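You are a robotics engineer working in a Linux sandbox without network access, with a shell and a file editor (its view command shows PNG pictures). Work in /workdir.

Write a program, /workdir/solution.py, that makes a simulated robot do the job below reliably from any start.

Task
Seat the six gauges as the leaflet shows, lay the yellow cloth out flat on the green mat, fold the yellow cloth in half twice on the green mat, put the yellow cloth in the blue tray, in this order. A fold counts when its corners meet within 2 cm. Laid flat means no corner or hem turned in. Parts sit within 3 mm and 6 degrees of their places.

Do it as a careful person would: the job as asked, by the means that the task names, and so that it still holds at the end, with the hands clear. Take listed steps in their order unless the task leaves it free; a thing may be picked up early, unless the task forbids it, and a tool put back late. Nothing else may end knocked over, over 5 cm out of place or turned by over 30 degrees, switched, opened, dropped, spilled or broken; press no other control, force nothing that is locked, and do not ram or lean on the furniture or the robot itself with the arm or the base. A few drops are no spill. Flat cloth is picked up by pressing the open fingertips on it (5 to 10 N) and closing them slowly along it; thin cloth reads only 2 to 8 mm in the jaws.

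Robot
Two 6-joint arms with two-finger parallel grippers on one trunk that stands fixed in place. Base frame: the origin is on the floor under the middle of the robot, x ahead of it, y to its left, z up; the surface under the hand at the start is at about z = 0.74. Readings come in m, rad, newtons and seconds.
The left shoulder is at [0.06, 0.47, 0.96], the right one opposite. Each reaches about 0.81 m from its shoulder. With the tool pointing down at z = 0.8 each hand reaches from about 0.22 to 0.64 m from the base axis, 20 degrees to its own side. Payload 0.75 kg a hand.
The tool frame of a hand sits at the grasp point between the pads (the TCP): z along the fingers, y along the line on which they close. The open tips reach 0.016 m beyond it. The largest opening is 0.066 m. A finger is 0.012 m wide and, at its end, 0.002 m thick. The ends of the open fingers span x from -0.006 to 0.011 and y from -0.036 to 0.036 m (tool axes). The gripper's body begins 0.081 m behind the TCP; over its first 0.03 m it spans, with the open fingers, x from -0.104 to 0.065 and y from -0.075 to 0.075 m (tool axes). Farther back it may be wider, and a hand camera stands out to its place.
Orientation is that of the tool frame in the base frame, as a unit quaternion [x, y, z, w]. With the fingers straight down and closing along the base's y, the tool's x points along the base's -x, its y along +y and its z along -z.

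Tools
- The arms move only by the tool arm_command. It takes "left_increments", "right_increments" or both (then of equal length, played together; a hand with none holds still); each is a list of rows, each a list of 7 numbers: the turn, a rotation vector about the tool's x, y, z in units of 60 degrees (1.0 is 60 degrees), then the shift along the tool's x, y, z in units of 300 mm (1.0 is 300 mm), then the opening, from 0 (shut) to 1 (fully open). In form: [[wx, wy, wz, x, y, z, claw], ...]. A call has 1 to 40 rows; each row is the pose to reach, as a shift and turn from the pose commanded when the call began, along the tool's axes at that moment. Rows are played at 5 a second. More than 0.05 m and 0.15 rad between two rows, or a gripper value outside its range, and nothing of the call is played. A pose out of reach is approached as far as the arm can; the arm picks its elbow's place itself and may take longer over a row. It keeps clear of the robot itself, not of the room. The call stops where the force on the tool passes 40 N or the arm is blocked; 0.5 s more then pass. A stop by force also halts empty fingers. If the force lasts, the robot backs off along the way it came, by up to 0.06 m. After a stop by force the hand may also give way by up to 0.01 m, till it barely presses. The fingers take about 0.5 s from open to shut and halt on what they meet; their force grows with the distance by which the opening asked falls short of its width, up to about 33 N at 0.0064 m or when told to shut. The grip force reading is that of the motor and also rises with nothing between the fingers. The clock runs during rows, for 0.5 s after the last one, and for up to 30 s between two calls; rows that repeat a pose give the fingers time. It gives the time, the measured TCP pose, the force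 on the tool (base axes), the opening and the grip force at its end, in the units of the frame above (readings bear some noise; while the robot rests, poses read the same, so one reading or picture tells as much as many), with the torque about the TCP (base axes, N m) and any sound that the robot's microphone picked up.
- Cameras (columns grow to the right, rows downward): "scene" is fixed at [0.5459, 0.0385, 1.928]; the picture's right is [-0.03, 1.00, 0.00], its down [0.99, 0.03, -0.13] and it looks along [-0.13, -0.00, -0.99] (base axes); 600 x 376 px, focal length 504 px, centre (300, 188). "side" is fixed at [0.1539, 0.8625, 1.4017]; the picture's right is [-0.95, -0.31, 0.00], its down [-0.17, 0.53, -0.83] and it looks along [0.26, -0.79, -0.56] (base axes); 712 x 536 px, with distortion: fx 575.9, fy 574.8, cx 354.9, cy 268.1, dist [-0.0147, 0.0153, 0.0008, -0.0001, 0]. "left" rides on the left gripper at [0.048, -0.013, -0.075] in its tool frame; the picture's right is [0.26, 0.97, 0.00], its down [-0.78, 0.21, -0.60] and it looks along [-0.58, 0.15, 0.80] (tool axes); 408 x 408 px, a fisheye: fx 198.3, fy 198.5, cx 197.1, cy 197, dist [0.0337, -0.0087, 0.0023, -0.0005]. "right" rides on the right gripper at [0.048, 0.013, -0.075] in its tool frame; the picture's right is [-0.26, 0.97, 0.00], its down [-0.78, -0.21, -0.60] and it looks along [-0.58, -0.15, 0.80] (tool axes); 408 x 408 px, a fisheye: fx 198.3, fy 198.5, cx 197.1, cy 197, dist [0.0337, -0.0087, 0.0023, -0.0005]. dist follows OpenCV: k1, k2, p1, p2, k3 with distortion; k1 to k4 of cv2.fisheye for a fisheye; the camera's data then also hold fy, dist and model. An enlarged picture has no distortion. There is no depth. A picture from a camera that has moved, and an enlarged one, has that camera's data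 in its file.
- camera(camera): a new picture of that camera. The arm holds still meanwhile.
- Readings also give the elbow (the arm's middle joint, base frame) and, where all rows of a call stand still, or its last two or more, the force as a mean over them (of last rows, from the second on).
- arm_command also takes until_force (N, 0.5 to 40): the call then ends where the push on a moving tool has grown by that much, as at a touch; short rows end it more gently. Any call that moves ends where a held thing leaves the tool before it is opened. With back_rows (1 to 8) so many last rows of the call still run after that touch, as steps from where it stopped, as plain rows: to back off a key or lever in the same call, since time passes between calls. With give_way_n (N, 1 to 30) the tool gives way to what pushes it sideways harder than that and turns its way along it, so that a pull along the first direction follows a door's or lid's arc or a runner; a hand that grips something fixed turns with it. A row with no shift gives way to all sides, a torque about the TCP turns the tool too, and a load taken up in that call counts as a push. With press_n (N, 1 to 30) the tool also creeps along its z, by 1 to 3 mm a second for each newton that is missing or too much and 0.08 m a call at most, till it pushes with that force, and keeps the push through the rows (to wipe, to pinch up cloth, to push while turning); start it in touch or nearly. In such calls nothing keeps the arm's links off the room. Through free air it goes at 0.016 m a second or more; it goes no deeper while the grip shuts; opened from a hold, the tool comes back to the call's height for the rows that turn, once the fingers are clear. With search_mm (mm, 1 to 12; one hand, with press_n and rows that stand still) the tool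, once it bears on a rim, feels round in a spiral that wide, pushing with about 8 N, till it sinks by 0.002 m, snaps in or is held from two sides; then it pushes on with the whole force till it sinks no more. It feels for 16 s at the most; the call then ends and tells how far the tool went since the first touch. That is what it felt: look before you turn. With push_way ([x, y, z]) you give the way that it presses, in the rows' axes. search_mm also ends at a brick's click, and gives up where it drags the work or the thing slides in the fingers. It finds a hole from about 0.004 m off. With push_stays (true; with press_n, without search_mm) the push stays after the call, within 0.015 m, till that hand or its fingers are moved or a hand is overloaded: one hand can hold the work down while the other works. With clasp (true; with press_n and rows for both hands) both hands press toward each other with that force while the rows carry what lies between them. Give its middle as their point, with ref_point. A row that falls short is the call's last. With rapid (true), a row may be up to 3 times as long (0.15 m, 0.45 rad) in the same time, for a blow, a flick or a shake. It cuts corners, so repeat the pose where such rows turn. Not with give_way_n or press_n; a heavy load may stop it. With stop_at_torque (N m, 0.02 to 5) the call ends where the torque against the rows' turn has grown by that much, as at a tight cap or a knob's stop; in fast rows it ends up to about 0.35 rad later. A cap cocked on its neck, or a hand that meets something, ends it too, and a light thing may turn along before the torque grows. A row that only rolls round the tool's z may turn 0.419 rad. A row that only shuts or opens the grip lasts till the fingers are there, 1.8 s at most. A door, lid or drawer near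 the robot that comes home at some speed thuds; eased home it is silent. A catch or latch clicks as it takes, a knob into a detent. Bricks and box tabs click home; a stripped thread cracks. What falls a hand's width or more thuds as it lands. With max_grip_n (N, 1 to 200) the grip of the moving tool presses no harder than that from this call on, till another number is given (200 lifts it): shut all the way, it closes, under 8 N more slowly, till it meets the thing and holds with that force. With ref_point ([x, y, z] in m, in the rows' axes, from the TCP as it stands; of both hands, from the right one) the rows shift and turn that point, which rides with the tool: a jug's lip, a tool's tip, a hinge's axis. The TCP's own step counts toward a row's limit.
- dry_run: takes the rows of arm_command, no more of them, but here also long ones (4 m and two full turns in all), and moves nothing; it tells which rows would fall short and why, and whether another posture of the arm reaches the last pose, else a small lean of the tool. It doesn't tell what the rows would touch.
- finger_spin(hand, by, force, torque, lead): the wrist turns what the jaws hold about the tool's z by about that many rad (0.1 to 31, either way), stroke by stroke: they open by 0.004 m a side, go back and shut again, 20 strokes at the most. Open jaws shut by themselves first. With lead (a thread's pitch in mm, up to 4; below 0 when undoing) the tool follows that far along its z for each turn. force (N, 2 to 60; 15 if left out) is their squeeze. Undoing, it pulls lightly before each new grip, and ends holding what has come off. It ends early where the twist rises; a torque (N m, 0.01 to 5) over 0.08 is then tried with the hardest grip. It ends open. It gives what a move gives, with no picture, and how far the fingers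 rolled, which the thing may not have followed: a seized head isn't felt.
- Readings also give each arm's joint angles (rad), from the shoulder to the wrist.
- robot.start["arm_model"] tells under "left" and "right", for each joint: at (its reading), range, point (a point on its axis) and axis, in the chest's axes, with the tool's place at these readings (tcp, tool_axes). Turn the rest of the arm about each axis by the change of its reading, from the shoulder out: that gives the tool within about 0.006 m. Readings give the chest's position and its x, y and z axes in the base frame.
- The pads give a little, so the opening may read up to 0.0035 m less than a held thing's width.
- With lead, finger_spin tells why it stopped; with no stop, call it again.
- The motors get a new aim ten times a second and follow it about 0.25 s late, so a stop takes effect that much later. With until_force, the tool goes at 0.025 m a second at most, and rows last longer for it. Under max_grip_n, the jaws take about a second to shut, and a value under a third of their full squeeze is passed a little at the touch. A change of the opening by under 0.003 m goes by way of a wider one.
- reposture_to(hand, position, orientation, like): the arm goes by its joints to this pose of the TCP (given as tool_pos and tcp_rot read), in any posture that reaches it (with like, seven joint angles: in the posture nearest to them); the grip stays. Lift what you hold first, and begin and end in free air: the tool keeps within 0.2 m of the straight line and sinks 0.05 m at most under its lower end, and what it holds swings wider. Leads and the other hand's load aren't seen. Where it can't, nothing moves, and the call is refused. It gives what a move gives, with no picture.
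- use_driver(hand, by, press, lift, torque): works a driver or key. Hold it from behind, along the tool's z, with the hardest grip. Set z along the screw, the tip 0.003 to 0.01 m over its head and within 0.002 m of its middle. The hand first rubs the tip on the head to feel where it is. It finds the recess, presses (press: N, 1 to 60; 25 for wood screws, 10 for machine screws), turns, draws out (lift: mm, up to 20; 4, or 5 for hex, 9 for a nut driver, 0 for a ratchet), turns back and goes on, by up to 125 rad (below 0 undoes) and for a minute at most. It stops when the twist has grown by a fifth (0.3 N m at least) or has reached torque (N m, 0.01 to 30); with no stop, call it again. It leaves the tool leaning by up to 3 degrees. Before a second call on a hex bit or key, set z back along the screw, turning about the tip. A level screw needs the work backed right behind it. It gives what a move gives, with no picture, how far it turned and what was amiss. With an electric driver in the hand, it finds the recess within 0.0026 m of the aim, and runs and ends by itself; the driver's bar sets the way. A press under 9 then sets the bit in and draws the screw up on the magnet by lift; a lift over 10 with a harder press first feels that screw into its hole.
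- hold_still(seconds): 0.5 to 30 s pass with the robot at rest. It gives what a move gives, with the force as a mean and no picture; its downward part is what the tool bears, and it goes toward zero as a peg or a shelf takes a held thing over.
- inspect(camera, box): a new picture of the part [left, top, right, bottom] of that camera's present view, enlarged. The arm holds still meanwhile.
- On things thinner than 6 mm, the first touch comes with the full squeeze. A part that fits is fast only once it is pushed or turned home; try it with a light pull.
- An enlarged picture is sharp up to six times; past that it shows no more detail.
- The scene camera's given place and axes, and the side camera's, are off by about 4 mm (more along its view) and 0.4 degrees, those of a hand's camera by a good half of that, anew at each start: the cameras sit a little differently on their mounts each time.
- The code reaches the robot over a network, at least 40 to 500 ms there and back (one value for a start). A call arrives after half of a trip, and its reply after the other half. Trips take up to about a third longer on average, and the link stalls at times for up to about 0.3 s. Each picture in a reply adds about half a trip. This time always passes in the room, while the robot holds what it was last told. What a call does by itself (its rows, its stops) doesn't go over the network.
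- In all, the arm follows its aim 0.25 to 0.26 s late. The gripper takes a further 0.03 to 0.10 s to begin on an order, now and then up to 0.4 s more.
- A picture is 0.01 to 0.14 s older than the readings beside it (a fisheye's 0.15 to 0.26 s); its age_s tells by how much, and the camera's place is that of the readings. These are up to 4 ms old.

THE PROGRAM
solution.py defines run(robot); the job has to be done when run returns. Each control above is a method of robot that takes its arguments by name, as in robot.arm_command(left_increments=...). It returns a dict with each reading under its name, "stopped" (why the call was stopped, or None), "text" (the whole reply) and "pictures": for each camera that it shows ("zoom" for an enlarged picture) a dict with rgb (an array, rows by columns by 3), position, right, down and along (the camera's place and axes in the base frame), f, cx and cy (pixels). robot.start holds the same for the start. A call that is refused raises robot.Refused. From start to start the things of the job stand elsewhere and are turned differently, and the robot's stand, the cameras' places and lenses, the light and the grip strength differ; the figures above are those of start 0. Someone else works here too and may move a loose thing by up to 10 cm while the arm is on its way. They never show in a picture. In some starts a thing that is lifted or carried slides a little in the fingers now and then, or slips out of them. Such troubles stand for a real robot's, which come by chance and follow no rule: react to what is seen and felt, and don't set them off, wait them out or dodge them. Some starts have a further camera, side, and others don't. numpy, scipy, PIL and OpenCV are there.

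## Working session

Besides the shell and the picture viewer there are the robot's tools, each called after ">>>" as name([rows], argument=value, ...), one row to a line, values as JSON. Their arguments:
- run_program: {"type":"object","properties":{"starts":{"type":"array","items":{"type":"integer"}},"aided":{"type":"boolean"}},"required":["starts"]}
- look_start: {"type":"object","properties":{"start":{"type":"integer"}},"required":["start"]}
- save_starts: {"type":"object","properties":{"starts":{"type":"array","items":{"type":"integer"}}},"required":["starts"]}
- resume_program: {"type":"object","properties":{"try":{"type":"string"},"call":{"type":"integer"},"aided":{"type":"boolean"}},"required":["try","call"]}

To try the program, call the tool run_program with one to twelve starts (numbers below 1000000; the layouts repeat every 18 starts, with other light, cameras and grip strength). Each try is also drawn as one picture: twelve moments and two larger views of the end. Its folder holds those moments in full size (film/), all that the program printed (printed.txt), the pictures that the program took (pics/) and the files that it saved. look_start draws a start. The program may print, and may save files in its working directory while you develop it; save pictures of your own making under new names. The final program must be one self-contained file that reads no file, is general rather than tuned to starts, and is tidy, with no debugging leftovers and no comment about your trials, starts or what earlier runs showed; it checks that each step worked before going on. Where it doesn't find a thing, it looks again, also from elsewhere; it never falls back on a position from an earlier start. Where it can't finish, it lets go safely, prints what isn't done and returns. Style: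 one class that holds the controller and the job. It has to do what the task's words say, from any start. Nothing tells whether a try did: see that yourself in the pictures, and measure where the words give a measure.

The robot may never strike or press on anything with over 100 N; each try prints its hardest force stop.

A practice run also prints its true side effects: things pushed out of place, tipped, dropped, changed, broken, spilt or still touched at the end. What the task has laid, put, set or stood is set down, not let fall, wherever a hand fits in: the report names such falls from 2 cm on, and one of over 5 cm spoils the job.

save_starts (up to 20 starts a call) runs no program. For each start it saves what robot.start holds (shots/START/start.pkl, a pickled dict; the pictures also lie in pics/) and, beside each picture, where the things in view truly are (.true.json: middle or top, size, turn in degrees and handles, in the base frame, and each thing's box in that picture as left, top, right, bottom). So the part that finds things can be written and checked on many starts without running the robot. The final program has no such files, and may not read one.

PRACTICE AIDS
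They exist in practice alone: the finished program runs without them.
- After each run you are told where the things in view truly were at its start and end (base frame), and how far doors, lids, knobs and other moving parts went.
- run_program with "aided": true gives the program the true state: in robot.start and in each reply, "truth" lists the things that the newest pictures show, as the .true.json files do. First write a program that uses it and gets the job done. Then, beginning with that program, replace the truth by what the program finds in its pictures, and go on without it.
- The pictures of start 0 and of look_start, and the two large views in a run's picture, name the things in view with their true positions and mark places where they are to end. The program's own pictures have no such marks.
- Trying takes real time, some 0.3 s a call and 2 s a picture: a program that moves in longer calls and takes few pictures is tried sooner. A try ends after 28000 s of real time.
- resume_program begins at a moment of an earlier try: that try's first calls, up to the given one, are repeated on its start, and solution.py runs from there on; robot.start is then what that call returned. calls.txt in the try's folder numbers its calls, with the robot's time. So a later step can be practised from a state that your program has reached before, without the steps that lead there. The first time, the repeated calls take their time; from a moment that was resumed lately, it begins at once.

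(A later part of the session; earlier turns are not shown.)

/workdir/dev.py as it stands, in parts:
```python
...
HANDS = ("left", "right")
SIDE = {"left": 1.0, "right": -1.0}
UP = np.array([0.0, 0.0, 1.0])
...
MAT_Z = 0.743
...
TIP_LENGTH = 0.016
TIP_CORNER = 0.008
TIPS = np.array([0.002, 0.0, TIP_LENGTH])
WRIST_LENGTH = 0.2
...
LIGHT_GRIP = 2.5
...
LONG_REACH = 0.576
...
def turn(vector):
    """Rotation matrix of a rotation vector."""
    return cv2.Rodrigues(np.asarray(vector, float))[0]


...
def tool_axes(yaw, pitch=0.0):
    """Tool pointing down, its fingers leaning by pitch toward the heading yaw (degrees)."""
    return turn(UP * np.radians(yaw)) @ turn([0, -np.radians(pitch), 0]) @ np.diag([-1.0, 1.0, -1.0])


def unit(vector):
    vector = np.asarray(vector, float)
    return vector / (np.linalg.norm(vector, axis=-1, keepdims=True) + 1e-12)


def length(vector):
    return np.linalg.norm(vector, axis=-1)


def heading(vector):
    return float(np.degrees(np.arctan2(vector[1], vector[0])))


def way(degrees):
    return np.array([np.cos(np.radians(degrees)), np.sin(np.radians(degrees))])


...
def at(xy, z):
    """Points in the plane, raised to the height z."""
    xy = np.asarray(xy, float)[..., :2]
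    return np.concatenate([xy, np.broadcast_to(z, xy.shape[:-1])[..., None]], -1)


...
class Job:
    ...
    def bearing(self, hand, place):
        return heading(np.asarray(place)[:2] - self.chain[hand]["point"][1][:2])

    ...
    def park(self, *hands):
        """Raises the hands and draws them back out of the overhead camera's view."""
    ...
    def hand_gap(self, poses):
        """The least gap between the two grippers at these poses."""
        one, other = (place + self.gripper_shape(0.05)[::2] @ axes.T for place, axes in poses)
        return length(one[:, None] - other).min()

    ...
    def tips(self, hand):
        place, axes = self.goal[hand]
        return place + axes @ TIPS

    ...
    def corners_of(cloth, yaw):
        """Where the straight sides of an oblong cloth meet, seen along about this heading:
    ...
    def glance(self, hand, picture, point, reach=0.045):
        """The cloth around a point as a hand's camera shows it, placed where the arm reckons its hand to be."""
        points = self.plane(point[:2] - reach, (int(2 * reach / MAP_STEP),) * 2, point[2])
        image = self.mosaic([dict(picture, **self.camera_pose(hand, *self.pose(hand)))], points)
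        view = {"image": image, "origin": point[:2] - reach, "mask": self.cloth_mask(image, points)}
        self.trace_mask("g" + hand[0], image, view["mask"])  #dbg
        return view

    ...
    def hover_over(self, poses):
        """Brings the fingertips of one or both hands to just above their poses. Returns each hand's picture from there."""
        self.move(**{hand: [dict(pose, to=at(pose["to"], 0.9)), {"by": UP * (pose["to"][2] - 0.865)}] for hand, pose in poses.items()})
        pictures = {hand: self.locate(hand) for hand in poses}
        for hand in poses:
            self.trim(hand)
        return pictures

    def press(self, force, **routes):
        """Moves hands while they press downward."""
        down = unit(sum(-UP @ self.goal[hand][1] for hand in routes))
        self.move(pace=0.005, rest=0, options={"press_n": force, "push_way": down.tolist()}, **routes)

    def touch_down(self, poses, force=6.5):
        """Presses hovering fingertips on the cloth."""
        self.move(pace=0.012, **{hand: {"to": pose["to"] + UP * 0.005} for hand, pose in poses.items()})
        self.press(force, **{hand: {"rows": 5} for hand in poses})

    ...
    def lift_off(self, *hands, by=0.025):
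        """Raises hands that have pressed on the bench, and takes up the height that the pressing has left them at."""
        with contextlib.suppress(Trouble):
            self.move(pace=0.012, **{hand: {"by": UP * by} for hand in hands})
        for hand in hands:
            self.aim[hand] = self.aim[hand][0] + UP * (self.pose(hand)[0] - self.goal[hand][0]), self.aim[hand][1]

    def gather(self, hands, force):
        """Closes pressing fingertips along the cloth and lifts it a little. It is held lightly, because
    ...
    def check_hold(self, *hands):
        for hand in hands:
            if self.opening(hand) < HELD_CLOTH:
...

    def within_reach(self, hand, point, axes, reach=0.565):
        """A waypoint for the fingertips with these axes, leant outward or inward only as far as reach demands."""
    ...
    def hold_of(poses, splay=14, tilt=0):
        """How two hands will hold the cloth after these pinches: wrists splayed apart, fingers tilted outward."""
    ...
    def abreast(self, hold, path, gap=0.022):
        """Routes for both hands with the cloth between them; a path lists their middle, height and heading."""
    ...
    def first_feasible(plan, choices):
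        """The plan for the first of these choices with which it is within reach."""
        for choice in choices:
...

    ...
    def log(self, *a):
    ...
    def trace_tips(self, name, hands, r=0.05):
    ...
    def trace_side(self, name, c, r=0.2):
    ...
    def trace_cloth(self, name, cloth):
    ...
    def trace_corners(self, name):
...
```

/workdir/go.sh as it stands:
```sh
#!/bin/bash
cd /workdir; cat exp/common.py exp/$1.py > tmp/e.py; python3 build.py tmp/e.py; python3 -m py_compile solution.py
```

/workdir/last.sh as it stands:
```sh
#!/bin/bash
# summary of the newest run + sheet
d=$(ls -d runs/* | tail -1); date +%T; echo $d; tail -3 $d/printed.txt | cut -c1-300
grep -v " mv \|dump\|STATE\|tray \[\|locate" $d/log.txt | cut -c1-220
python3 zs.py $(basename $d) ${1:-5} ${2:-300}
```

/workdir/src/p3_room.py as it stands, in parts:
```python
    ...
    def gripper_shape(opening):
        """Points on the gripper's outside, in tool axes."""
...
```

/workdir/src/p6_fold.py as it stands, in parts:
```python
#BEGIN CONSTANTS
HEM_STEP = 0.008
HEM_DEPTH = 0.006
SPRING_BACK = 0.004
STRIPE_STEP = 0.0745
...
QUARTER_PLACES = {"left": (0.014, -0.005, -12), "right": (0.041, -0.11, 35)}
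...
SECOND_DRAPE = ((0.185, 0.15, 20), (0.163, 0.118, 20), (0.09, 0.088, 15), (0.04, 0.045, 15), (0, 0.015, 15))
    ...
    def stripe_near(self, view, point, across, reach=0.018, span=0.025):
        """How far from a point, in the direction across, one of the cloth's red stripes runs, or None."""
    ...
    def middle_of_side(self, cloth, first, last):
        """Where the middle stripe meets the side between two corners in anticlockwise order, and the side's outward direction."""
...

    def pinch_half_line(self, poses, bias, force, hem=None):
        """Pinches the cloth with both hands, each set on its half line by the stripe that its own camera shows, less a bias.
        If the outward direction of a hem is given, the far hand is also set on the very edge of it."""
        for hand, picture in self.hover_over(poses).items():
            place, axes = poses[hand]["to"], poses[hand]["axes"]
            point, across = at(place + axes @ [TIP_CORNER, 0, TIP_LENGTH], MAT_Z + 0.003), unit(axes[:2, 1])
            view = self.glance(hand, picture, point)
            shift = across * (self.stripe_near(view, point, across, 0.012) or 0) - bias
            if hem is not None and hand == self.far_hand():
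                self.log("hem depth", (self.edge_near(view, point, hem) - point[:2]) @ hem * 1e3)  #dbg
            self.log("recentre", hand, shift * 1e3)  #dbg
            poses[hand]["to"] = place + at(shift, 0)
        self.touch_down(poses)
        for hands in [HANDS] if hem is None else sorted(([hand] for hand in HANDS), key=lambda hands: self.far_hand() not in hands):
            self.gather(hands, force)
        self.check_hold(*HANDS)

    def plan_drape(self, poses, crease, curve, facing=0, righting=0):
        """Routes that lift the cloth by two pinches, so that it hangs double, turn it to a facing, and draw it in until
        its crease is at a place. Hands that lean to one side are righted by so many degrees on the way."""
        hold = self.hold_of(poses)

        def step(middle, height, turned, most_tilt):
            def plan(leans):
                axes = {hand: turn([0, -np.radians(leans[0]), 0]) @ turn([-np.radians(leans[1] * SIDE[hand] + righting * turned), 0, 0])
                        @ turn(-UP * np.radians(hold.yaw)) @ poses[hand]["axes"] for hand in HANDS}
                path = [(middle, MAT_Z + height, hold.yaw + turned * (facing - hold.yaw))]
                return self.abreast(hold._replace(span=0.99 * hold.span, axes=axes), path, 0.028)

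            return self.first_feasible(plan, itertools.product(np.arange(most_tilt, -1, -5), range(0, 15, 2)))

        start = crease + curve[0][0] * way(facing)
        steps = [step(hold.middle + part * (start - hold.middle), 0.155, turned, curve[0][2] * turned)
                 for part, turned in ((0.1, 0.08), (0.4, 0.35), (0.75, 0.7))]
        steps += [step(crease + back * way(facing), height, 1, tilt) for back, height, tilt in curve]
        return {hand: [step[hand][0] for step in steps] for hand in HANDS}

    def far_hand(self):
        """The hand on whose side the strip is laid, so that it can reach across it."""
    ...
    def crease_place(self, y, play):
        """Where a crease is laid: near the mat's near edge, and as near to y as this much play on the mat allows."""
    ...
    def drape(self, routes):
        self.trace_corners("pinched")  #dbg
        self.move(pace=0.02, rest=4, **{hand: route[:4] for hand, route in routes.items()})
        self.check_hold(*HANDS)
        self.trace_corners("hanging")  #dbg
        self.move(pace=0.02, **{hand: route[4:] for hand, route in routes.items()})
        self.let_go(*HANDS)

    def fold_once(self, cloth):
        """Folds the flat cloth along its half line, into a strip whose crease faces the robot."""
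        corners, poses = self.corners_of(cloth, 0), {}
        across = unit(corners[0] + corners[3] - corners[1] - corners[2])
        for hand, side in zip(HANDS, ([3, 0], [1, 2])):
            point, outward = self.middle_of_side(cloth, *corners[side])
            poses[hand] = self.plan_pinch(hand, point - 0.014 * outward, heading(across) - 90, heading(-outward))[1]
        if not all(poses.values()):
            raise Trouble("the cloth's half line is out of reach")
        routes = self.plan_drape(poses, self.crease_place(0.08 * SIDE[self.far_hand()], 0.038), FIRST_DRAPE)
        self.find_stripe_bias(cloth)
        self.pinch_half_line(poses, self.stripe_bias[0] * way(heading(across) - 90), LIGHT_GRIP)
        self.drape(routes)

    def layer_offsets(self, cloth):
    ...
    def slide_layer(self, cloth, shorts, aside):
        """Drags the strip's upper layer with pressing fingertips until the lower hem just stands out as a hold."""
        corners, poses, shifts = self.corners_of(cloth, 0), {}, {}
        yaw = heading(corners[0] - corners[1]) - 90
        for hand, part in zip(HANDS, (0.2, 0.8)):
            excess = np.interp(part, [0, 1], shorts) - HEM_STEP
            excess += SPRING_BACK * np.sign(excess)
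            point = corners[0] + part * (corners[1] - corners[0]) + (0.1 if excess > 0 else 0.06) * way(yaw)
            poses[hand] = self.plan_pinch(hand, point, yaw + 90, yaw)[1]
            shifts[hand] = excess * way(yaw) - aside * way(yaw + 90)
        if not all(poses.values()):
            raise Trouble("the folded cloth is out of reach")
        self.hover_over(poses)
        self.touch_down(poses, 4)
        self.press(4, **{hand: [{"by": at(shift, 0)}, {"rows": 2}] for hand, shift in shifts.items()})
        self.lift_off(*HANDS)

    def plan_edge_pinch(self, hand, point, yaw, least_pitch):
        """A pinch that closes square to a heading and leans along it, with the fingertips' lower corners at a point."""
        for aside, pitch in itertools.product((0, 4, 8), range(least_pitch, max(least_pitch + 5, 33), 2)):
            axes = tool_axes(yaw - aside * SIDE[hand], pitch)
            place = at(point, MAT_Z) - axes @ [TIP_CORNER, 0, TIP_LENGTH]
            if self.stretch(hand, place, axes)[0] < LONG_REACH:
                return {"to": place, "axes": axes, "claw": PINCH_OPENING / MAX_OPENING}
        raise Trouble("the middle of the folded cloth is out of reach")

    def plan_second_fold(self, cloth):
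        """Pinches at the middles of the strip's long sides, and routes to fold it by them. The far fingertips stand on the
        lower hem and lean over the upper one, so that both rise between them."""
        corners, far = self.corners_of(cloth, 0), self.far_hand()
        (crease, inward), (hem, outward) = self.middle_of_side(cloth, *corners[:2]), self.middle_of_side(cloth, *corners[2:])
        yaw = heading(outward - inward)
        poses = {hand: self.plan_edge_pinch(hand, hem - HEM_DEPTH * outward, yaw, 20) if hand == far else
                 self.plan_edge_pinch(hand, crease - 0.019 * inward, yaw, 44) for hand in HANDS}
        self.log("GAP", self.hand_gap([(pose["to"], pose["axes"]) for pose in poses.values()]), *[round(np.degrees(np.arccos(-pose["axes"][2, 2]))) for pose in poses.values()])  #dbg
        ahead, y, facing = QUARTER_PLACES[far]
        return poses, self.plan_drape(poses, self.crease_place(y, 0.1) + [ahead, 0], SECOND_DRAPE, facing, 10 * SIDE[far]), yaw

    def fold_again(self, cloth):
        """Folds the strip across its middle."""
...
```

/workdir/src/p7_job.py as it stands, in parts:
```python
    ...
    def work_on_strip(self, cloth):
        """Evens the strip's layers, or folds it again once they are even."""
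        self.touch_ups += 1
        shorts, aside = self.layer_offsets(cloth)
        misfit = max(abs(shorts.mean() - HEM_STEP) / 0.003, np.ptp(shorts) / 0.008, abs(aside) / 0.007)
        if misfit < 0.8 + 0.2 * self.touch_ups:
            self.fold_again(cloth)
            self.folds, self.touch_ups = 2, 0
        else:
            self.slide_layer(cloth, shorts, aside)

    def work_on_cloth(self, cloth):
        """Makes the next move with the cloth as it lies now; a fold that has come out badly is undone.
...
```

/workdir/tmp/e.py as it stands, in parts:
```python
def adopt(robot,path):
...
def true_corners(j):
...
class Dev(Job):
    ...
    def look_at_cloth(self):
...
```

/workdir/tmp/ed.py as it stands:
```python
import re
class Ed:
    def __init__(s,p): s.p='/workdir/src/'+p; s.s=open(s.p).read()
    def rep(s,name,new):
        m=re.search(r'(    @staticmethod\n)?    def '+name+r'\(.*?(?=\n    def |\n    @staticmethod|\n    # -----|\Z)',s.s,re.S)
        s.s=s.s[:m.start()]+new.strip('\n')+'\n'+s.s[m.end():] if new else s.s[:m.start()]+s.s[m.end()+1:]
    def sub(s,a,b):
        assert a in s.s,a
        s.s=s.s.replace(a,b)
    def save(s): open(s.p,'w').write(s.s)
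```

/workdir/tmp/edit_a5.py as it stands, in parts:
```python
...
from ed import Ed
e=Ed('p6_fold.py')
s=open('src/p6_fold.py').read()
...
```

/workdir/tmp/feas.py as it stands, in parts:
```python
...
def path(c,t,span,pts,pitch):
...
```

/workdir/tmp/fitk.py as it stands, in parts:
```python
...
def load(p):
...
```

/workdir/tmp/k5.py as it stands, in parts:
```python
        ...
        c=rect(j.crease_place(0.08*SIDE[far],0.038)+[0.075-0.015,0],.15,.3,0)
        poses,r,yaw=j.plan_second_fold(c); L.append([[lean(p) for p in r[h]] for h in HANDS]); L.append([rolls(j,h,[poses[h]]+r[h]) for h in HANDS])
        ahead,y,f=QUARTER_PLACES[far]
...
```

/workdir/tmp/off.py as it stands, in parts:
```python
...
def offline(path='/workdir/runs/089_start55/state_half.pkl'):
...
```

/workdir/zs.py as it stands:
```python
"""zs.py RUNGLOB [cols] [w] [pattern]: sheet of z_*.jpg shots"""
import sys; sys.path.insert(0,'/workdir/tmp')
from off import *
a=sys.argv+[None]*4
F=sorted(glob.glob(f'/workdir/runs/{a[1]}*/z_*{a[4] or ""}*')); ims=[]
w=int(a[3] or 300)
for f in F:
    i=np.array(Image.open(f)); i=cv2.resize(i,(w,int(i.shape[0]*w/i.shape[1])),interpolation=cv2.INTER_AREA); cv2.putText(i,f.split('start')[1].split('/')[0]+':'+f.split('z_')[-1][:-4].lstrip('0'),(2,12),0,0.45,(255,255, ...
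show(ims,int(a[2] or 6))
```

```bash
cd /workdir && cat > tmp/k7.py <<'EOF'
import sys; sys.path.insert(0,'/workdir/tmp')
from off import *
j=offline('/workdir/runs/133_start57/state_half2.pkl')
def pose(x,yaw,pitch,flip=False):
    A=tool_axes(yaw,pitch); 
    c=TIP_CORNER
    if flip: A=A@turn([0,0,np.pi]); c=-0.006
    return at([x,0],MAT_Z)-A@[c,0,TIP_LENGTH],A
S=j.gripper_shape(0.05)
for flip,npitch in ((0,44),(0,47),(1,25),(1,32),(1,38)):
  for span in (0.116,0.126):
    out=[]
    for fp in (0,8,14,20,26):
        (p,A),(q,B)=pose(0,0,npitch,flip),pose(span,0,fp)
        a,b=p+S@A.T,q+S@B.T; d=length(a[:,None]-b); i,k=np.unravel_index(d.argmin(),d.shape)
        out.append('%d:%.0f'%(fp,d.min()*1e3))
    print(flip,npitch,span,*out,'low %.0f'%((a[S[:,2]<-0.03][:,2].min()-MAT_Z)*1e3),S[i].round(3),S[k].round(3))
print(TIP_CORNER,TIPS,WRIST_LENGTH)
EOF
python3 tmp/k7.py; sed -n 120,149p src/p1_arm.py; sed -n 225,250p src/p1_arm.py; grep -n "def reach_over" -A30 src/p3_room.py
```

```text
0 44 0.116 0:78 8:58 14:41 20:24 26:10 low 21 [-0.11   0.    -0.095] [ 0.035  0.    -0.187]
0 44 0.126 0:85 8:68 14:51 20:30 26:10 low 21 [-0.11   0.    -0.095] [ 0.035  0.    -0.187]
0 47 0.116 0:83 8:66 14:50 20:29 26:9 low 16 [-0.11   0.    -0.095] [ 0.035  0.    -0.187]
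0 47 0.126 0:91 8:76 14:59 20:37 26:16 low 16 [-0.11   0.    -0.095] [ 0.035  0.    -0.187]
1 25 0.116 0:35 8:22 14:17 20:22 26:12 low 40 [ 0.062  0.008 -0.066] [ 0.035  0.    -0.12 ]
1 25 0.126 0:45 8:31 14:25 20:25 26:19 low 40 [ 0.062  0.008 -0.066] [ 0.035  0.    -0.12 ]
1 32 0.116 0:48 8:35 14:29 20:29 26:20 low 36 [ 0.062  0.008 -0.066] [ 0.035  0.    -0.12 ]
1 32 0.126 0:58 8:44 14:37 20:35 26:30 low 36 [ 0.062  0.008 -0.066] [ 0.035  0.    -0.12 ]
1 38 0.116 0:59 8:46 14:39 20:36 26:30 low 23 [ 0.062  0.008 -0.066] [ 0.035  0.    -0.12 ]
1 38 0.126 0:69 8:55 14:48 20:44 26:40 low 23 [ 0.062  0.008 -0.066] [ 0.035  0.    -0.12 ]
0.008 [0.002 0.    0.016] 0.2
        least = self.least_pitch(hand, place, yaw)
        least = 45 if least is None else least
        while pitch > least and self.stretch(hand, place, tool_axes(yaw, pitch))[1] < 0.4:
            pitch -= 2
        return tool_axes(yaw, max(pitch, least))

    def plan(self, routes, pace):
        """Cuts the hands' waypoints into equally many true poses, all within reach, with their openings."""
        paths = {hand: [] for hand in routes}
        now = {hand: (*self.goal[hand], self.claw[hand]) for hand in routes}
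        for points in zip(*routes.values()):
            ends, rows = {}, 1
            for hand, point in zip(routes, points):
                place, axes, claw = now[hand]
                ends[hand] = (np.asarray(point.get("to", place), float) + point.get("by", 0.0),
                              point.get("axes", axes), point.get("claw", claw))
                rows = max(rows, point.get("rows", 1), length(ends[hand][0] - place) / pace,
                           length(turn_of(axes.T @ ends[hand][1])) / min(0.13, 8 * pace))
            for hand in routes:
                (place, axes, claw), end = now[hand], ends[hand]
                spin = turn_of(axes.T @ end[1])
                for part in np.linspace(0, 1, int(np.ceil(rows - 1e-6)) + 1)[1:]:
                    between, turned = place + part * (end[0] - place), axes @ turn(part * spin)
                    wrist = between - WRIST_LENGTH * turned[:, 2] - self.chain[hand]["point"][1]
                    excess = length(wrist[:2]) - np.sqrt(max(0.0, FULL_REACH ** 2 - wrist[2] ** 2))
                    between[:2] -= max(0.0, excess) * unit(wrist[:2])
                    paths[hand].append((between, turned, claw + part * (end[2] - claw)))
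            now = ends
        return paths

    def park(self, *hands):
        """Raises the hands and draws them back out of the overhead camera's view."""
        routes = {}
        for hand in hands:
            place, axes = self.goal[hand]
            raised = at(place, max(place[2], 0.92))
            if self.stretch(hand, raised, axes)[0] > 0.575:
                raised[:2] -= 0.03 * way(self.bearing(hand, place))
            between = np.array([min(place[0], 0.3), 0.25 * SIDE[hand], 1.04])
            routes[hand] = [{"to": raised}, {"to": between, "axes": self.easy_axes(hand, between)},
                            {"to": np.array([0.15, 0.22 * SIDE[hand], 1.06]), "axes": tool_axes(-70 * SIDE[hand])}]
            if length(place - routes[hand][2]["to"]) < 0.02:
                del routes[hand]
        try:
            if routes:
                self.move(pace=0.045, rest=0, **routes)
        except Trouble:
            for hand, (_, between, parked) in routes.items():
                self.regain_posture(hand, between["to"], between["axes"])
                self.move(pace=0.045, rest=0, **{hand: parked})

43:    def reach_over(self, hand, place, axes, claw):
44-        """Brings a hand down to a pose from above."""
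45-        now, now_axes = self.goal[hand]
46-        route = [{"to": at(now, max(now[2], 0.88)), "claw": claw}] if now[2] < 0.88 and length((place - now)[:2]) > 0.05 else []
47-        if length((place - now)[:2]) > 0.05:
48-            route.append({"to": at(place, max(place[2], 0.89)), "axes": axes, "claw": claw})
49-        self.move(**{hand: route + [{"to": place, "axes": axes, "claw": claw}]})
50-
```

```bash
cd /workdir && cp src/p6_fold.py tmp/p6_step_version.py && cat > tmp/edit1.py <<'EOF'
import sys; sys.path.insert(0,'tmp')
from ed import Ed
e=Ed('p6_fold.py')
e.sub("HEM_STEP = 0.008\nHEM_DEPTH = 0.006\n","HEM_STEP = 0.012\nHEM_DEPTH = 0.005\nCREASE_DEPTH = 0.016\nCREASING_GRIP = 20\nSPAN_SLACK = 0.0\nFAR_PITCH = 8\n")
e.rep('pinch_half_line','''    def hover_on_stripe(self, poses, bias):
        """Brings both hands over the cloth's half line, each set on it by the stripe that its own camera shows, less a bias."""
        for hand, picture in self.hover_over(poses).items():
            place, axes = poses[hand]["to"], poses[hand]["axes"]
            point, across = at(place + axes @ [TIP_CORNER, 0, TIP_LENGTH], MAT_Z + 0.003), unit(axes[:2, 1])
            view = self.glance(hand, picture, point)
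            shift = across * (self.stripe_near(view, point, across, 0.012) or 0) - bias
            self.log("recentre", hand, shift * 1e3)  #dbg
            poses[hand]["to"] = place + at(shift, 0)
''')
e.rep('plan_drape','''    def plan_drape(self, poses, crease, curve, facing=0, righting=0, slack=0.0):
        """Routes that lift the cloth by two pinches, so that it hangs double, turn it to a facing, and draw it in until
        its crease is at a place. Hands that lean to one side are righted by so many degrees on the way."""
        hold = self.hold_of(poses)

        def step(middle, height, turned, most_tilt):
            def plan(choice):
                gap, tilt, splay = choice
                axes = {hand: turn([0, -np.radians(tilt), 0]) @ turn([-np.radians(splay * SIDE[hand] + righting * turned), 0, 0])
                        @ turn(-UP * np.radians(hold.yaw)) @ poses[hand]["axes"] for hand in HANDS}
                path = [(middle, MAT_Z + height, hold.yaw + turned * (facing - hold.yaw))]
                return self.abreast(hold._replace(span=0.99 * hold.span - slack, axes=axes), path, gap)

            return self.first_feasible(plan, itertools.product((0.044, 0.036, 0.028), np.arange(most_tilt, -1, -5), range(0, 19, 2)))

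        start = crease + curve[0][0] * way(facing)
        steps = [step(hold.middle + part * (start - hold.middle), 0.155, turned, curve[0][2] * turned)
                 for part, turned in ((0.1, 0.08), (0.4, 0.35), (0.75, 0.7))]
        steps += [step(crease + back * way(facing), height, 1, tilt) for back, height, tilt in curve]
        return {hand: [step[hand][0] for step in steps] for hand in HANDS}
''')
e.sub('''        self.pinch_half_line(poses, self.stripe_bias[0] * way(heading(across) - 90), LIGHT_GRIP)
        self.drape(routes)
''','''        self.hover_on_stripe(poses, self.stripe_bias[0] * way(heading(across) - 90))
        self.touch_down(poses)
        self.gather(HANDS, CREASING_GRIP)
        self.drape(routes)
''')
e.sub('''        self.trace_corners("pinched")  #dbg
''','''        self.check_hold(*HANDS)
        self.trace_corners("pinched")  #dbg
''')
e.sub("until the lower hem just stands out as a hold.","until it covers the lower one.")
e.sub("excess = np.interp(part, [0, 1], shorts) - HEM_STEP\n","excess = np.interp(part, [0, 1], shorts) - 0.002\n")
e.sub("range(least_pitch, max(least_pitch + 5, 33), 2)","range(least_pitch, max(least_pitch + 5, 33), 2)")
e.sub("for aside, pitch in itertools.product((0, 4, 8), range(least_pitch, max(least_pitch + 5, 33), 2)):","for pitch, aside in itertools.product(range(least_pitch, 48, 2), (0, 3)):")
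e.rep('plan_second_fold','''    def plan_second_fold(self, cloth, short):
        """Pinches at the middles of the strip's long sides, and routes to fold it by them. The far fingertips stand on the
        lower hem, the near ones on the upper layer, which falls short of that hem by so much."""
        corners, far = self.corners_of(cloth, 0), self.far_hand()
        (crease, inward), (hem, outward) = self.middle_of_side(cloth, *corners[:2]), self.middle_of_side(cloth, *corners[2:])
        yaw = heading(outward - inward)
        poses = {hand: self.plan_edge_pinch(hand, hem - (HEM_DEPTH + max(0, -short)) * outward, yaw, FAR_PITCH) if hand == far else
                 self.plan_edge_pinch(hand, crease - CREASE_DEPTH * inward, yaw, 44) for hand in HANDS}
        self.log("GAP", self.hand_gap([(pose["to"], pose["axes"]) for pose in poses.values()]), *[round(np.degrees(np.arccos(-pose["axes"][2, 2]))) for pose in poses.values()])  #dbg
        ahead, y, facing = QUARTER_PLACES[far]
        return poses, self.plan_drape(poses, self.crease_place(y, 0.1) + [ahead, 0], SECOND_DRAPE, facing, 10 * SIDE[far], short + SPAN_SLACK), yaw
''')
e.rep('fold_again','''    def fold_again(self, cloth, short):
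        """Folds the strip across its middle. The near hand draws the upper layer back until the far one has the lower hem."""
        poses, routes, yaw = self.plan_second_fold(cloth, short)
        far, near = sorted(HANDS, key=lambda hand: hand != self.far_hand())
        self.hover_on_stripe(poses, self.stripe_bias[1] * way(yaw + 90))
        self.touch_down({near: poses[near]}, 5)
        self.press(5, **{near: [{"by": at(min(0, short - HEM_STEP) * way(yaw), 0)}, {"rows": 2}]})
        self.trace_corners("drawn"); self.trace_tips("drw", [far])  #dbg
        self.touch_down({far: poses[far]})
        self.gather([far], 10)
        self.press(6.5, **{near: [{"by": at(max(0, HEM_STEP - short) * way(yaw), 0)}, {"rows": 2}]})
        self.gather([near], 10)
        self.drape(routes)
''')
e.save()
e=Ed('p7_job.py')
e.sub("abs(shorts.mean() - HEM_STEP) / 0.003, np.ptp(shorts) / 0.008,","np.abs(shorts - 0.002).max() / 0.006,")
e.sub("self.fold_again(cloth)","self.fold_again(cloth, shorts.mean())")
e.save()
EOF
python3 tmp/edit1.py; cat > exp/e59.py <<'EOF'
def variant():
    import json,os
    V=json.load(open('/workdir/tmp/variant.json'))
    for i,v in enumerate(V):
        try: os.mkdir('/workdir/tmp/lock/%d'%i); break
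        except OSError: pass
    globals().update({k:x for k,x in v.items() if k.isupper()}); return v
def run(robot):
    v=variant()
    j=adopt(robot,'/workdir/runs/'+v['state']); j.pics=True; j.log('VARIANT',v); j.shares=[]; j.touch_ups=0; j.folds=v['stage']
    for _ in range(v.get('moves',6)):
        c=j.look_at_cloth(); j.trace_cloth(f"n{j.robot._n}f{j.folds}",c); corners(j,'now')
        if j.folds==2 and not v.get('tray'): j.trace_side('qs',at(c['middle'],0.75),0.12); break
        if j.folds==0: j.fold_once(c); j.folds=1
        elif j.work_on_cloth(c): break
EOF
cat > va.sh <<'EOF'
#!/bin/bash
rm -rf /workdir/tmp/lock; mkdir /workdir/tmp/lock; echo "$1" > /workdir/tmp/variant.json
EOF
chmod +x va.sh; ./go.sh e59; sed -i 's/j.plan_second_fold(c); L.append(\[\[lean/j.plan_second_fold(c,0.003); L.append([round(1e3*j.hand_gap([(p["to"],p["axes"]) for p in pr])) for pr in [list(poses.values())]+list(zip(*r.values()))]); L.append(lean(poses[far])); L.append([[lean/' tmp/k5.py; time python3 tmp/k5.py | cut -c1-190
```

```text
(0.461, -0.03) [75, 61, 60, 62, 66, 65, 65, 65, 65] 8 [[43, 41, 39, 39, 39, 37, 37, 37], [11, 16, 24, 27, 20, 15, 15, 15]] [[0.2, 1.9, 0.8], [0.9, 1.7, 0.1]] on mat 46 [0, 0, 22] [55, -100, 
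(0.511, 0.02) [75, 52, 59, 69, 76, 71, 53, 47, 50] 8 [[15, 21, 28, 33, 27, 15, 16, 18], [43, 41, 39, 39, 38, 32, 26, 22]] [[0.9, 2.4, 0.2], [-1.1, 1.9, 0.9]] on mat 8 [0, 0, 22] [12, -57, [0
(0.461, -0.13) [75, 69, 61, 62, 64, 64, 64, 64, 64] 8 [[43, 41, 38, 38, 38, 36, 36, 36], [7, 14, 23, 27, 20, 15, 15, 15]] [[0.0, 1.8, 0.8], [0.9, 1.7, 0.1]] on mat 25 [0, 0, 22] [55, -100, [
(0.511, -0.08) [75, 63, 57, 61, 66, 65, 65, 65, 65] 8 [[43, 41, 39, 39, 39, 37, 37, 37], [10, 17, 25, 29, 22, 15, 15, 15]] [[0.1, 1.8, 0.8], [0.9, 1.7, 0.1]] on mat 5 [0, 0, 22] [55, -100, [
(0.561, -0.03) [53, 49, 51, 52, 52, 50, 51, 51, 51] 14 [[49, 47, 41, 39, 39, 37, 37, 37], [21, 28, 36, 41, 33, 16, 16, 16]] [[-0.1, 1.7, 0.8], [0.8, 1.8, 0.2]] on mat 5 [0, 0, 22] [55, -100,
(0.461, 0.07) [75, 64, 62, 69, 76, 66, 53, 47, 47] 8 [[10, 17, 25, 31, 25, 15, 16, 18], [43, 41, 39, 39, 37, 32, 26, 21]] [[0.9, 2.4, 0.2], [-1.1, 1.8, 0.9]] on mat 9 [0, 0, 22] [12, -57, [0
(0.461, -0.08) [75, 65, 61, 63, 66, 65, 65, 65, 65] 8 [[43, 41, 39, 39, 39, 37, 37, 37], [9, 15, 23, 27, 20, 15, 15, 15]] [[0.2, 1.8, 0.8], [0.9, 1.7, 0.1]] on mat 46 [0, 0, 22] [55, -100, [
(0.511, -0.03) [75, 59, 56, 61, 66, 65, 65, 65, 65] 8 [[43, 41, 39, 39, 39, 37, 37, 37], [12, 18, 25, 29, 22, 15, 15, 15]] [[0.1, 1.8, 0.8], [0.9, 1.7, 0.1]] on mat 5 [0, 0, 22] [55, -100, [
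real	0m2.221s
user	0m2.255s
sys	0m0.134s
```

```bash
cd /workdir && ./va.sh '[{"state":"088_start57/state_n209.pkl","stage":0,"CREASING_GRIP":20},{"state":"088_start57/state_n209.pkl","stage":0,"CREASING_GRIP":2.5}]'
```

```text
(no output)
```

>>> resume_program(try="088_start57", call=367, aided=true)

```text
start 57: the program ran to its end; ended at 756 s after 75 calls; force stops 0; side effects: none; picture: runs/135_start57/film.png
truly, at the start (base frame, m): green plug gauge middle [0.359, 0.158, 0.778], turned 139.0 degrees; orange plug gauge middle [0.404, 0.239, 0.778], turned 56.0 degrees; blue plug gauge middle [0.359, 0.373, 0.778], turned 77.0 degrees; black plug gauge middle [0.493, 0.293, 0.778], turned -75.0 degrees; small ring gauge middle [0.341, 0.297, 0.748], turned 77.0 degrees; large ring gauge middle [0.483, 0.192, 0.75], turned -92.0 degrees; yellow cloth middle [0.414, -0.431, 0.757], its own corners [[0.323, -0.428, 0.741], [0.391, -0.515, 0.742], [0.428, -0.516, 0.77], [0.453, -0.298, 0.742]], 28% lying open; green mat top [0.511, -0.08, 0.743], turned 90.0 degrees; cloth tray top [0.636, -0.415, 0.744], turned -90.0 degrees; gauge stand middle [0.586, 0.255, 0.762], turned -90.0 degrees
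truly, at the end (base frame, m): green plug gauge middle [0.618, 0.33, 0.792], turned -148.0 degrees; orange plug gauge middle [0.618, 0.282, 0.792], turned 114.0 degrees; blue plug gauge middle [0.618, 0.232, 0.792], turned 153.0 degrees; black plug gauge middle [0.619, 0.18, 0.792], turned -9.0 degrees; small ring gauge middle [0.563, 0.302, 0.778], turned 92.0 degrees; large ring gauge middle [0.563, 0.21, 0.78], turned -82.0 degrees; yellow cloth middle [0.425, -0.037, 0.758], its own corners [[0.383, 0.025, 0.744], [0.447, -0.031, 0.751], [0.516, -0.084, 0.744], [0.524, -0.091, 0.744]], 29% lying open; green mat top [0.511, -0.08, 0.743], turned 90.0 degrees; cloth tray top [0.636, -0.415, 0.744], turned -90.0 degrees
```

```bash
cd /workdir && ./last.sh 7 270 | grep -v " stripe \|TRUE\|CLOTH\|recentre"
```

```text
11:41:19
runs/135_start57
[c0 t655 w0] VARIANT {'state': '088_start57/state_n209.pkl', 'stage': 0, 'CREASING_GRIP': 20}
[c4 t655 w2] K now 0.98 [-154, 146, 1] [-155, -137, 1] [126, -152, 13] [141, 140, 2]
[c4 t655 w2] BIAS [[ 3. 3.] [-3. -3.]] [ 2.5 -2.5]
[c14 t674 w22] PINCH l1.7mm/23N r2.4mm/22N
[c17 t674 w25] K pinched 0.88 [-132, 151, 1] [-147, -139, 1] [108, -153, 13] [121, 141, 1]
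[c19 t678 w31] K hanging 0.13 [22, 149, 19] [11, -134, 18] [20, -146, 18] [24, 144, 16]
[c28 t692 w48] K now 0.5 [-46, 154, 3] [-51, -129, 4] [-40, -146, 15] [-36, 146, 2]
[c28 t692 w48] STRIP? 0.4894 [296.1 142.3 305.9 150.6] [ 0.6 0.5 2.2 17.4]
[c28 t692 w48] OFFSETS [-1. -1. -6. -5.] [ 0.2 -6.6] -13
[c39 t707 w65] K now 0.5 [-46, 154, 3] [-47, -133, 10] [-45, -140, 12] [-39, 152, 3]
[c39 t707 w65] STRIP? 0.4867 [294.1 143.9 301.3 147.7] [ 2.8 0.4 11.6 5.7]
[c39 t707 w65] OFFSETS [-1. -1. -1. 2.] [-2. 1.6] 9.021e-14
[c39 t707 w65] GAP 0.07017 44 8
[c46 t717 w77] K drawn 0.51 [-46, 153, 4] [-47, -133, 10] [-45, -140, 12] [-43, 150, 6]
[c54 t728 w94] PINCH r2.4mm/12N
[c60 t736 w116] PINCH l2.4mm/10N
[c62 t736 w117] K pinched 0.44 [-55, 153, 3] [-59, -130, 10] [-29, -106, 9] [-44, 138, 3]
[c64 t741 w127] K hanging 0.16 [-107, 91, 1] [-60, 56, 11] [48, 28, 17] [86, 45, 27]
[c73 t756 w143] K now 0.29 [-125, 104, 1] [-61, 48, 8] [8, -5, 1] [16, -12, 1]
```

View /workdir/tmp/sheet.png

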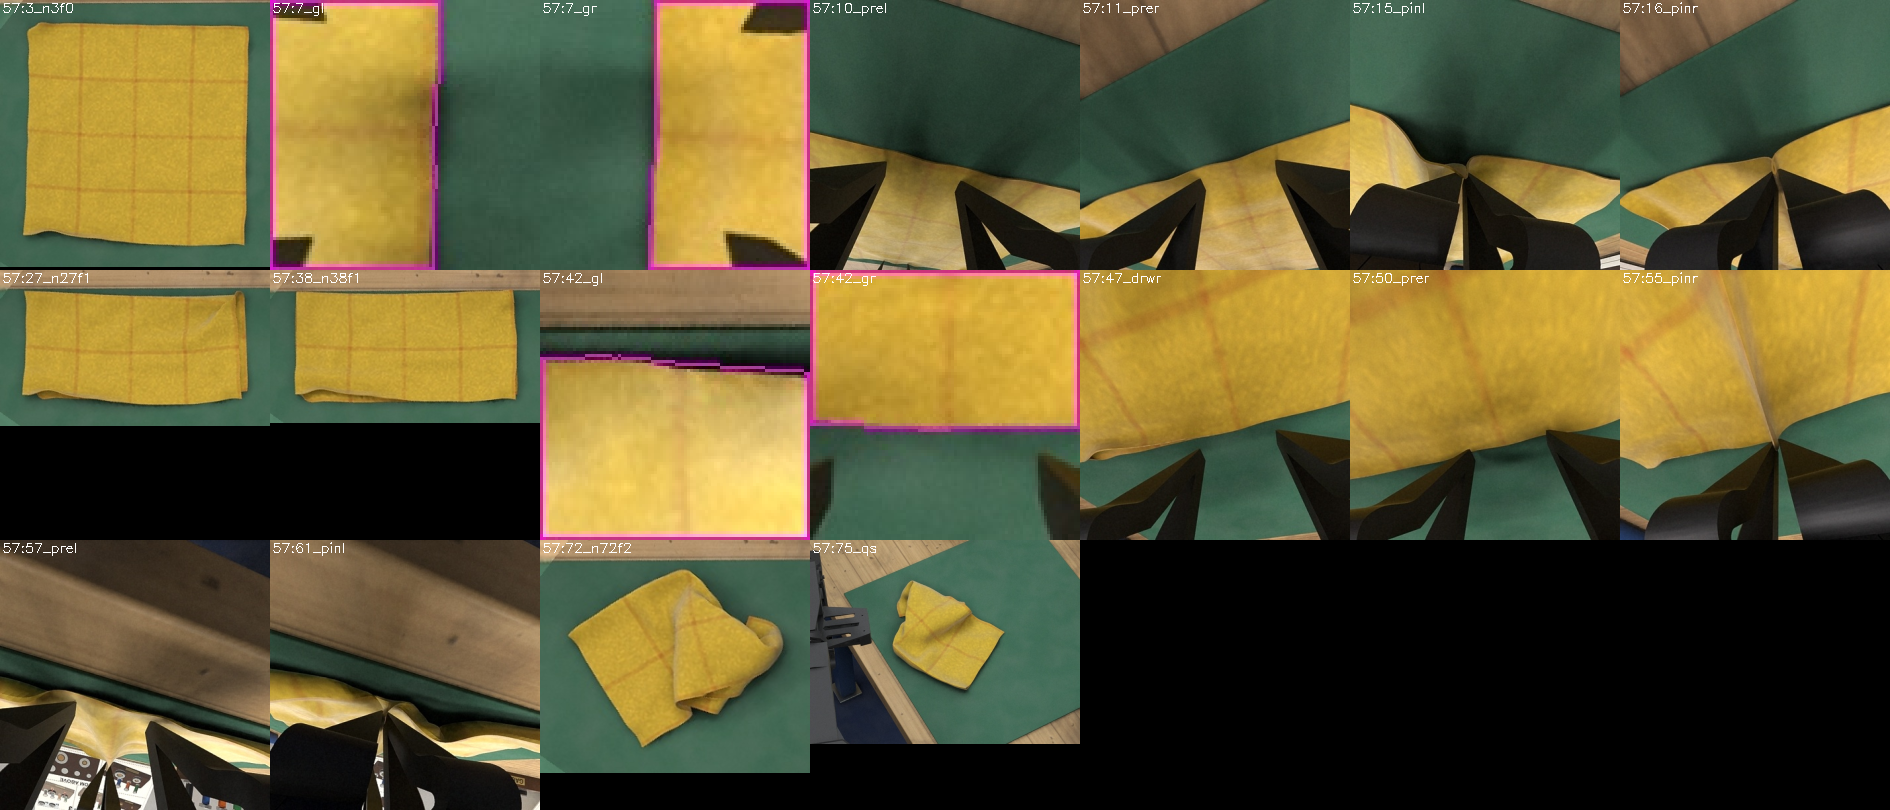

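```bash
cd /workdir && grep " mv " runs/135_start57/log.txt | sed -n '/c4[0-9] /,/c6[0-3] /p' | cut -c1-170 | head -24
```

```text
[c40 t712 w67] mv 16 l:[0.333,-0.081,0.801] e[-1.2,-3.5,6.1] F[-6,22,6] w49.9 g0.0 r:[0.467,-0.076,0.794] e[-2.2,0.2,-1.1] F[3,2,6] w50.4 g0.0
[c43 t714 w70] mv 4 l:[0.334,-0.073,0.765] e[-0.3,0.6,-0.4] F[0,-3,5] w49.9 g0.0
[c44 t715 w72] mv 5 l:[0.335,-0.074,0.762] e[0.5,0.1,-2.6] F[-7,18,14] w50.2 g0.9 {'press_n': 5, 'push_way': [0.6946583704583026, 0.0, 0.7193398003379318]}
[c45 t717 w76] mv 5 l:[0.328,-0.077,0.763] e[5.6,-2.9,-2.2] F[2,0,3] w49.9 g0.1 {'press_n': 5, 'push_way': [0.6946583704583026, 0.0, 0.7193398003379318]}
[c48 t719 w79] mv 4 r:[0.469,-0.073,0.765] e[-0.1,0.4,0.2] F[-14,-14,5] w50.4 g0.1
[c49 t720 w82] mv 5 r:[0.47,-0.071,0.764] e[1.8,2.5,-1.4] F[-12,-13,11] w50.4 g0.0 {'press_n': 6.5, 'push_way': [0.13917310095992624, 0.0, 0.99026806874058]}
[c51 t723 w88] mv 8 r:[0.472,-0.068,0.764] e[3.5,5.4,-1.3] F[-3,-3,1] w3.8 g0.1 {'max_grip_n': 200} stopped in row 7 (right hand): the held thing left the tool; the comma
[c52 t725 w90] mv 4 r:[0.473,-0.067,0.765] e[1.2,0.9,1.3] F[-6,-8,2] w4.1 g0.0 {'max_grip_n': 200}
[c53 t726 w92] mv 3 r:[0.474,-0.065,0.767] e[1.9,2.3,3.2] F[-4,-3,2] w2.4 g11.4 {'max_grip_n': 10}
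[c54 t728 w94] mv 4 r:[0.473,-0.066,0.792] e[0.8,1.9,2.9] F[2,2,-9] w2.4 g12.0
[c56 t729 w97] mv 5 l:[0.336,-0.085,0.763] e[2.3,-10.7,-2.6] F[-6,2,12] w50.2 g0.6 {'press_n': 6.5, 'push_way': [0.6946583704583026, 0.0, 0.7193398003379318]}
[c58 t733 w107] mv 8 l:[0.343,-0.083,0.762] e[9.3,-8.8,-2.8] F[1,-10,10] w4.3 g0.4 {'max_grip_n': 200}
[c59 t734 w112] mv 3 l:[0.344,-0.083,0.762] e[9.4,-8.7,-2.8] F[-2,6,10] w2.9 g11.5 {'max_grip_n': 10}
[c60 t736 w116] mv 4 l:[0.34,-0.073,0.769] e[5.8,1.4,-21.3] F[6,-24,-11] w2.4 g10.4
```

```bash
cd /workdir && cat > exp/e61.py <<'EOF'
def stroke(j,hand,a,b,force,claw=0.0,dwell=2):
    p=at(a,MAT_Z+0.002); yaw=j.bearing(hand,p)
    pose=dict(j.within_reach(hand,p,tool_axes(yaw,10),LONG_REACH),claw=claw)
    j.hover_over({hand:pose}); j.touch_down({hand:pose},force)
    j.press(force,**{hand:[{"by":at(b-a,0)},{"rows":dwell}]})
    j.log('F',j.reading[hand+'_ft_force'],j.tips(hand)-at(j.mat,MAT_Z))
    j.lift_off(hand,by=0.06)
def cz(j,name,k):
    j.park(*HANDS); corners(j,name)
    j.trace_side(name,at(k,0.75),0.05)
def run(robot):
    j=adopt(robot,'/workdir/runs/088_start57/state_n209.pkl'); j.pics=True
    c=j.look_at_cloth(); j.trace_cloth('f',c); k=j.corners_of(c,0); m=k.mean(0)
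    cz(j,'start',k[2])
    out=unit(k[2]-m)
    stroke(j,'right',k[2]-0.06*out,k[2]-0.0*out,3); cz(j,'stroke3',k[2])
    t=true_corners(j); q=t[length(t-k[2]).argmin()]+[-0.003,0.005]
    stroke(j,'right',q-0.012*out,q-0.012*out,22,dwell=15); cz(j,'press22',k[2])
    stroke(j,'right',q-0.03*out,q-0.03*out,22,dwell=15); cz(j,'press22b',k[2])
    j.trace_cloth('f',j.look_at_cloth())
EOF
./go.sh e61
```

```text
(no output)
```

>>> resume_program(try="088_start57", call=367, aided=true)

```text
start 57: the program crashed; ended at 681 s after 20 calls; force stops 1, the hardest at 40 N; side effects: gauge cloth is still touched; picture: runs/136_start57/film.png
truly, at the start (base frame, m): green plug gauge middle [0.359, 0.158, 0.778], turned 139.0 degrees; orange plug gauge middle [0.404, 0.239, 0.778], turned 56.0 degrees; blue plug gauge middle [0.359, 0.373, 0.778], turned 77.0 degrees; black plug gauge middle [0.493, 0.293, 0.778], turned -75.0 degrees; small ring gauge middle [0.341, 0.297, 0.748], turned 77.0 degrees; large ring gauge middle [0.483, 0.192, 0.75], turned -92.0 degrees; yellow cloth middle [0.414, -0.431, 0.757], its own corners [[0.323, -0.428, 0.741], [0.391, -0.515, 0.742], [0.428, -0.516, 0.77], [0.453, -0.298, 0.742]], 28% lying open; green mat top [0.511, -0.08, 0.743], turned 90.0 degrees; cloth tray top [0.636, -0.415, 0.744], turned -90.0 degrees; gauge stand middle [0.586, 0.255, 0.762], turned -90.0 degrees
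truly, at the end (base frame, m): green plug gauge middle [0.618, 0.33, 0.792], turned -148.0 degrees; orange plug gauge middle [0.618, 0.282, 0.792], turned 114.0 degrees; blue plug gauge middle [0.618, 0.232, 0.792], turned 153.0 degrees; black plug gauge middle [0.619, 0.18, 0.792], turned -9.0 degrees; small ring gauge middle [0.563, 0.302, 0.778], turned 92.0 degrees; large ring gauge middle [0.563, 0.21, 0.78], turned -82.0 degrees; yellow cloth middle [0.525, -0.109, 0.746], its own corners [[0.381, 0.038, 0.744], [0.381, -0.238, 0.744], [0.654, -0.254, 0.744], [0.656, 0.034, 0.745]], 90% lying open; green mat top [0.511, -0.08, 0.743], turned 90.0 degrees; cloth tray top [0.636, -0.415, 0.744], turned -90.0 degrees; blue tray middle [0.636, -0.415, 0.755], turned -90.0 degrees; leaflet middle [0.858, -0.042, 0.873], turned -89.0 degrees
Traceback (most recent call last):
  File "solution.py", line 2139, in run
    stroke(j,'right',q-0.012*out,q-0.012*out,22,dwell=15); cz(j,'press22',k[2])
    ~~~~~~^^^^^^^^^^^^^^^^^^^^^^^^^^^^^^^^^^^^^^^^^^^^^^^
  File "solution.py", line 2125, in stroke
    j.hover_over({hand:pose}); j.touch_down({hand:pose},force)
                               ~~~~~~~~~~~~^^^^^^^^^^^^^^^^^^^
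  File "solution.py", line 1373, in touch_down
    self.press(force, **{hand: {"rows": 5} for hand in poses})
    ~~~~~~~~~~^^^^^^^^^^^^^^^^^^^^^^^^^^^^^^^^^^^^^^^^^^^^^^^^
  File "solution.py", line 1368, in press
    self.move(pace=0.005, rest=0, options={"press_n": force, "push_way": down.tolist()}, **routes)
    ~~~~~~~~~^^^^^^^^^^^^^^^^^^^^^^^^^^^^^^^^^^^^^^^^^^^^^^^^^^^^^^^^^^^^^^^^^^^^^^^^^^^^^^^^^^^^^
  File "solution.py", line 324, in move
    self.play(aims, rest, options or {})
    ~~~~~~~~~^^^^^^^^^^^^^^^^^^^^^^^^^^^
  File "solution.py", line 355, in play
    raise Trouble(self.reading["stopped"] or "a pose is out of reach")
<run_path>.Trouble: stopped in row 5 (right hand): the force on the tool passed its limit at 40 N (the readings are from after the stop); the commanded pose is now the measured one
```

```bash
cd /workdir && ./last.sh 3 500 | grep -v " stripe \|TRUE\|recentre"
```

```text
11:43:41
runs/136_start57
  File "solution.py", line 355, in play
    raise Trouble(self.reading["stopped"] or "a pose is out of reach")
<run_path>.Trouble: stopped in row 5 (right hand): the force on the tool passed its limit at 40 N (the readings are from after the stop); the commanded pose is now the measured one
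[c3 t655 w1] CLOTH f area 0.9669 rect [298.3 299.6] -1 mid [-0.0141 -0.0018]
[c4 t655 w1] K start 0.98 [-154, 146, 1] [-155, -137, 1] [126, -152, 13] [141, 140, 2]
[c11 t667 w13] F [-30.8, -7.5, 8.1] [ 0.1214 -0.1538 0.007 ]
[c14 t673 w17] K stroke3 0.9 [-127, 117, 1] [-127, -159, 1] [144, -173, 1] [148, 113, 2]
```

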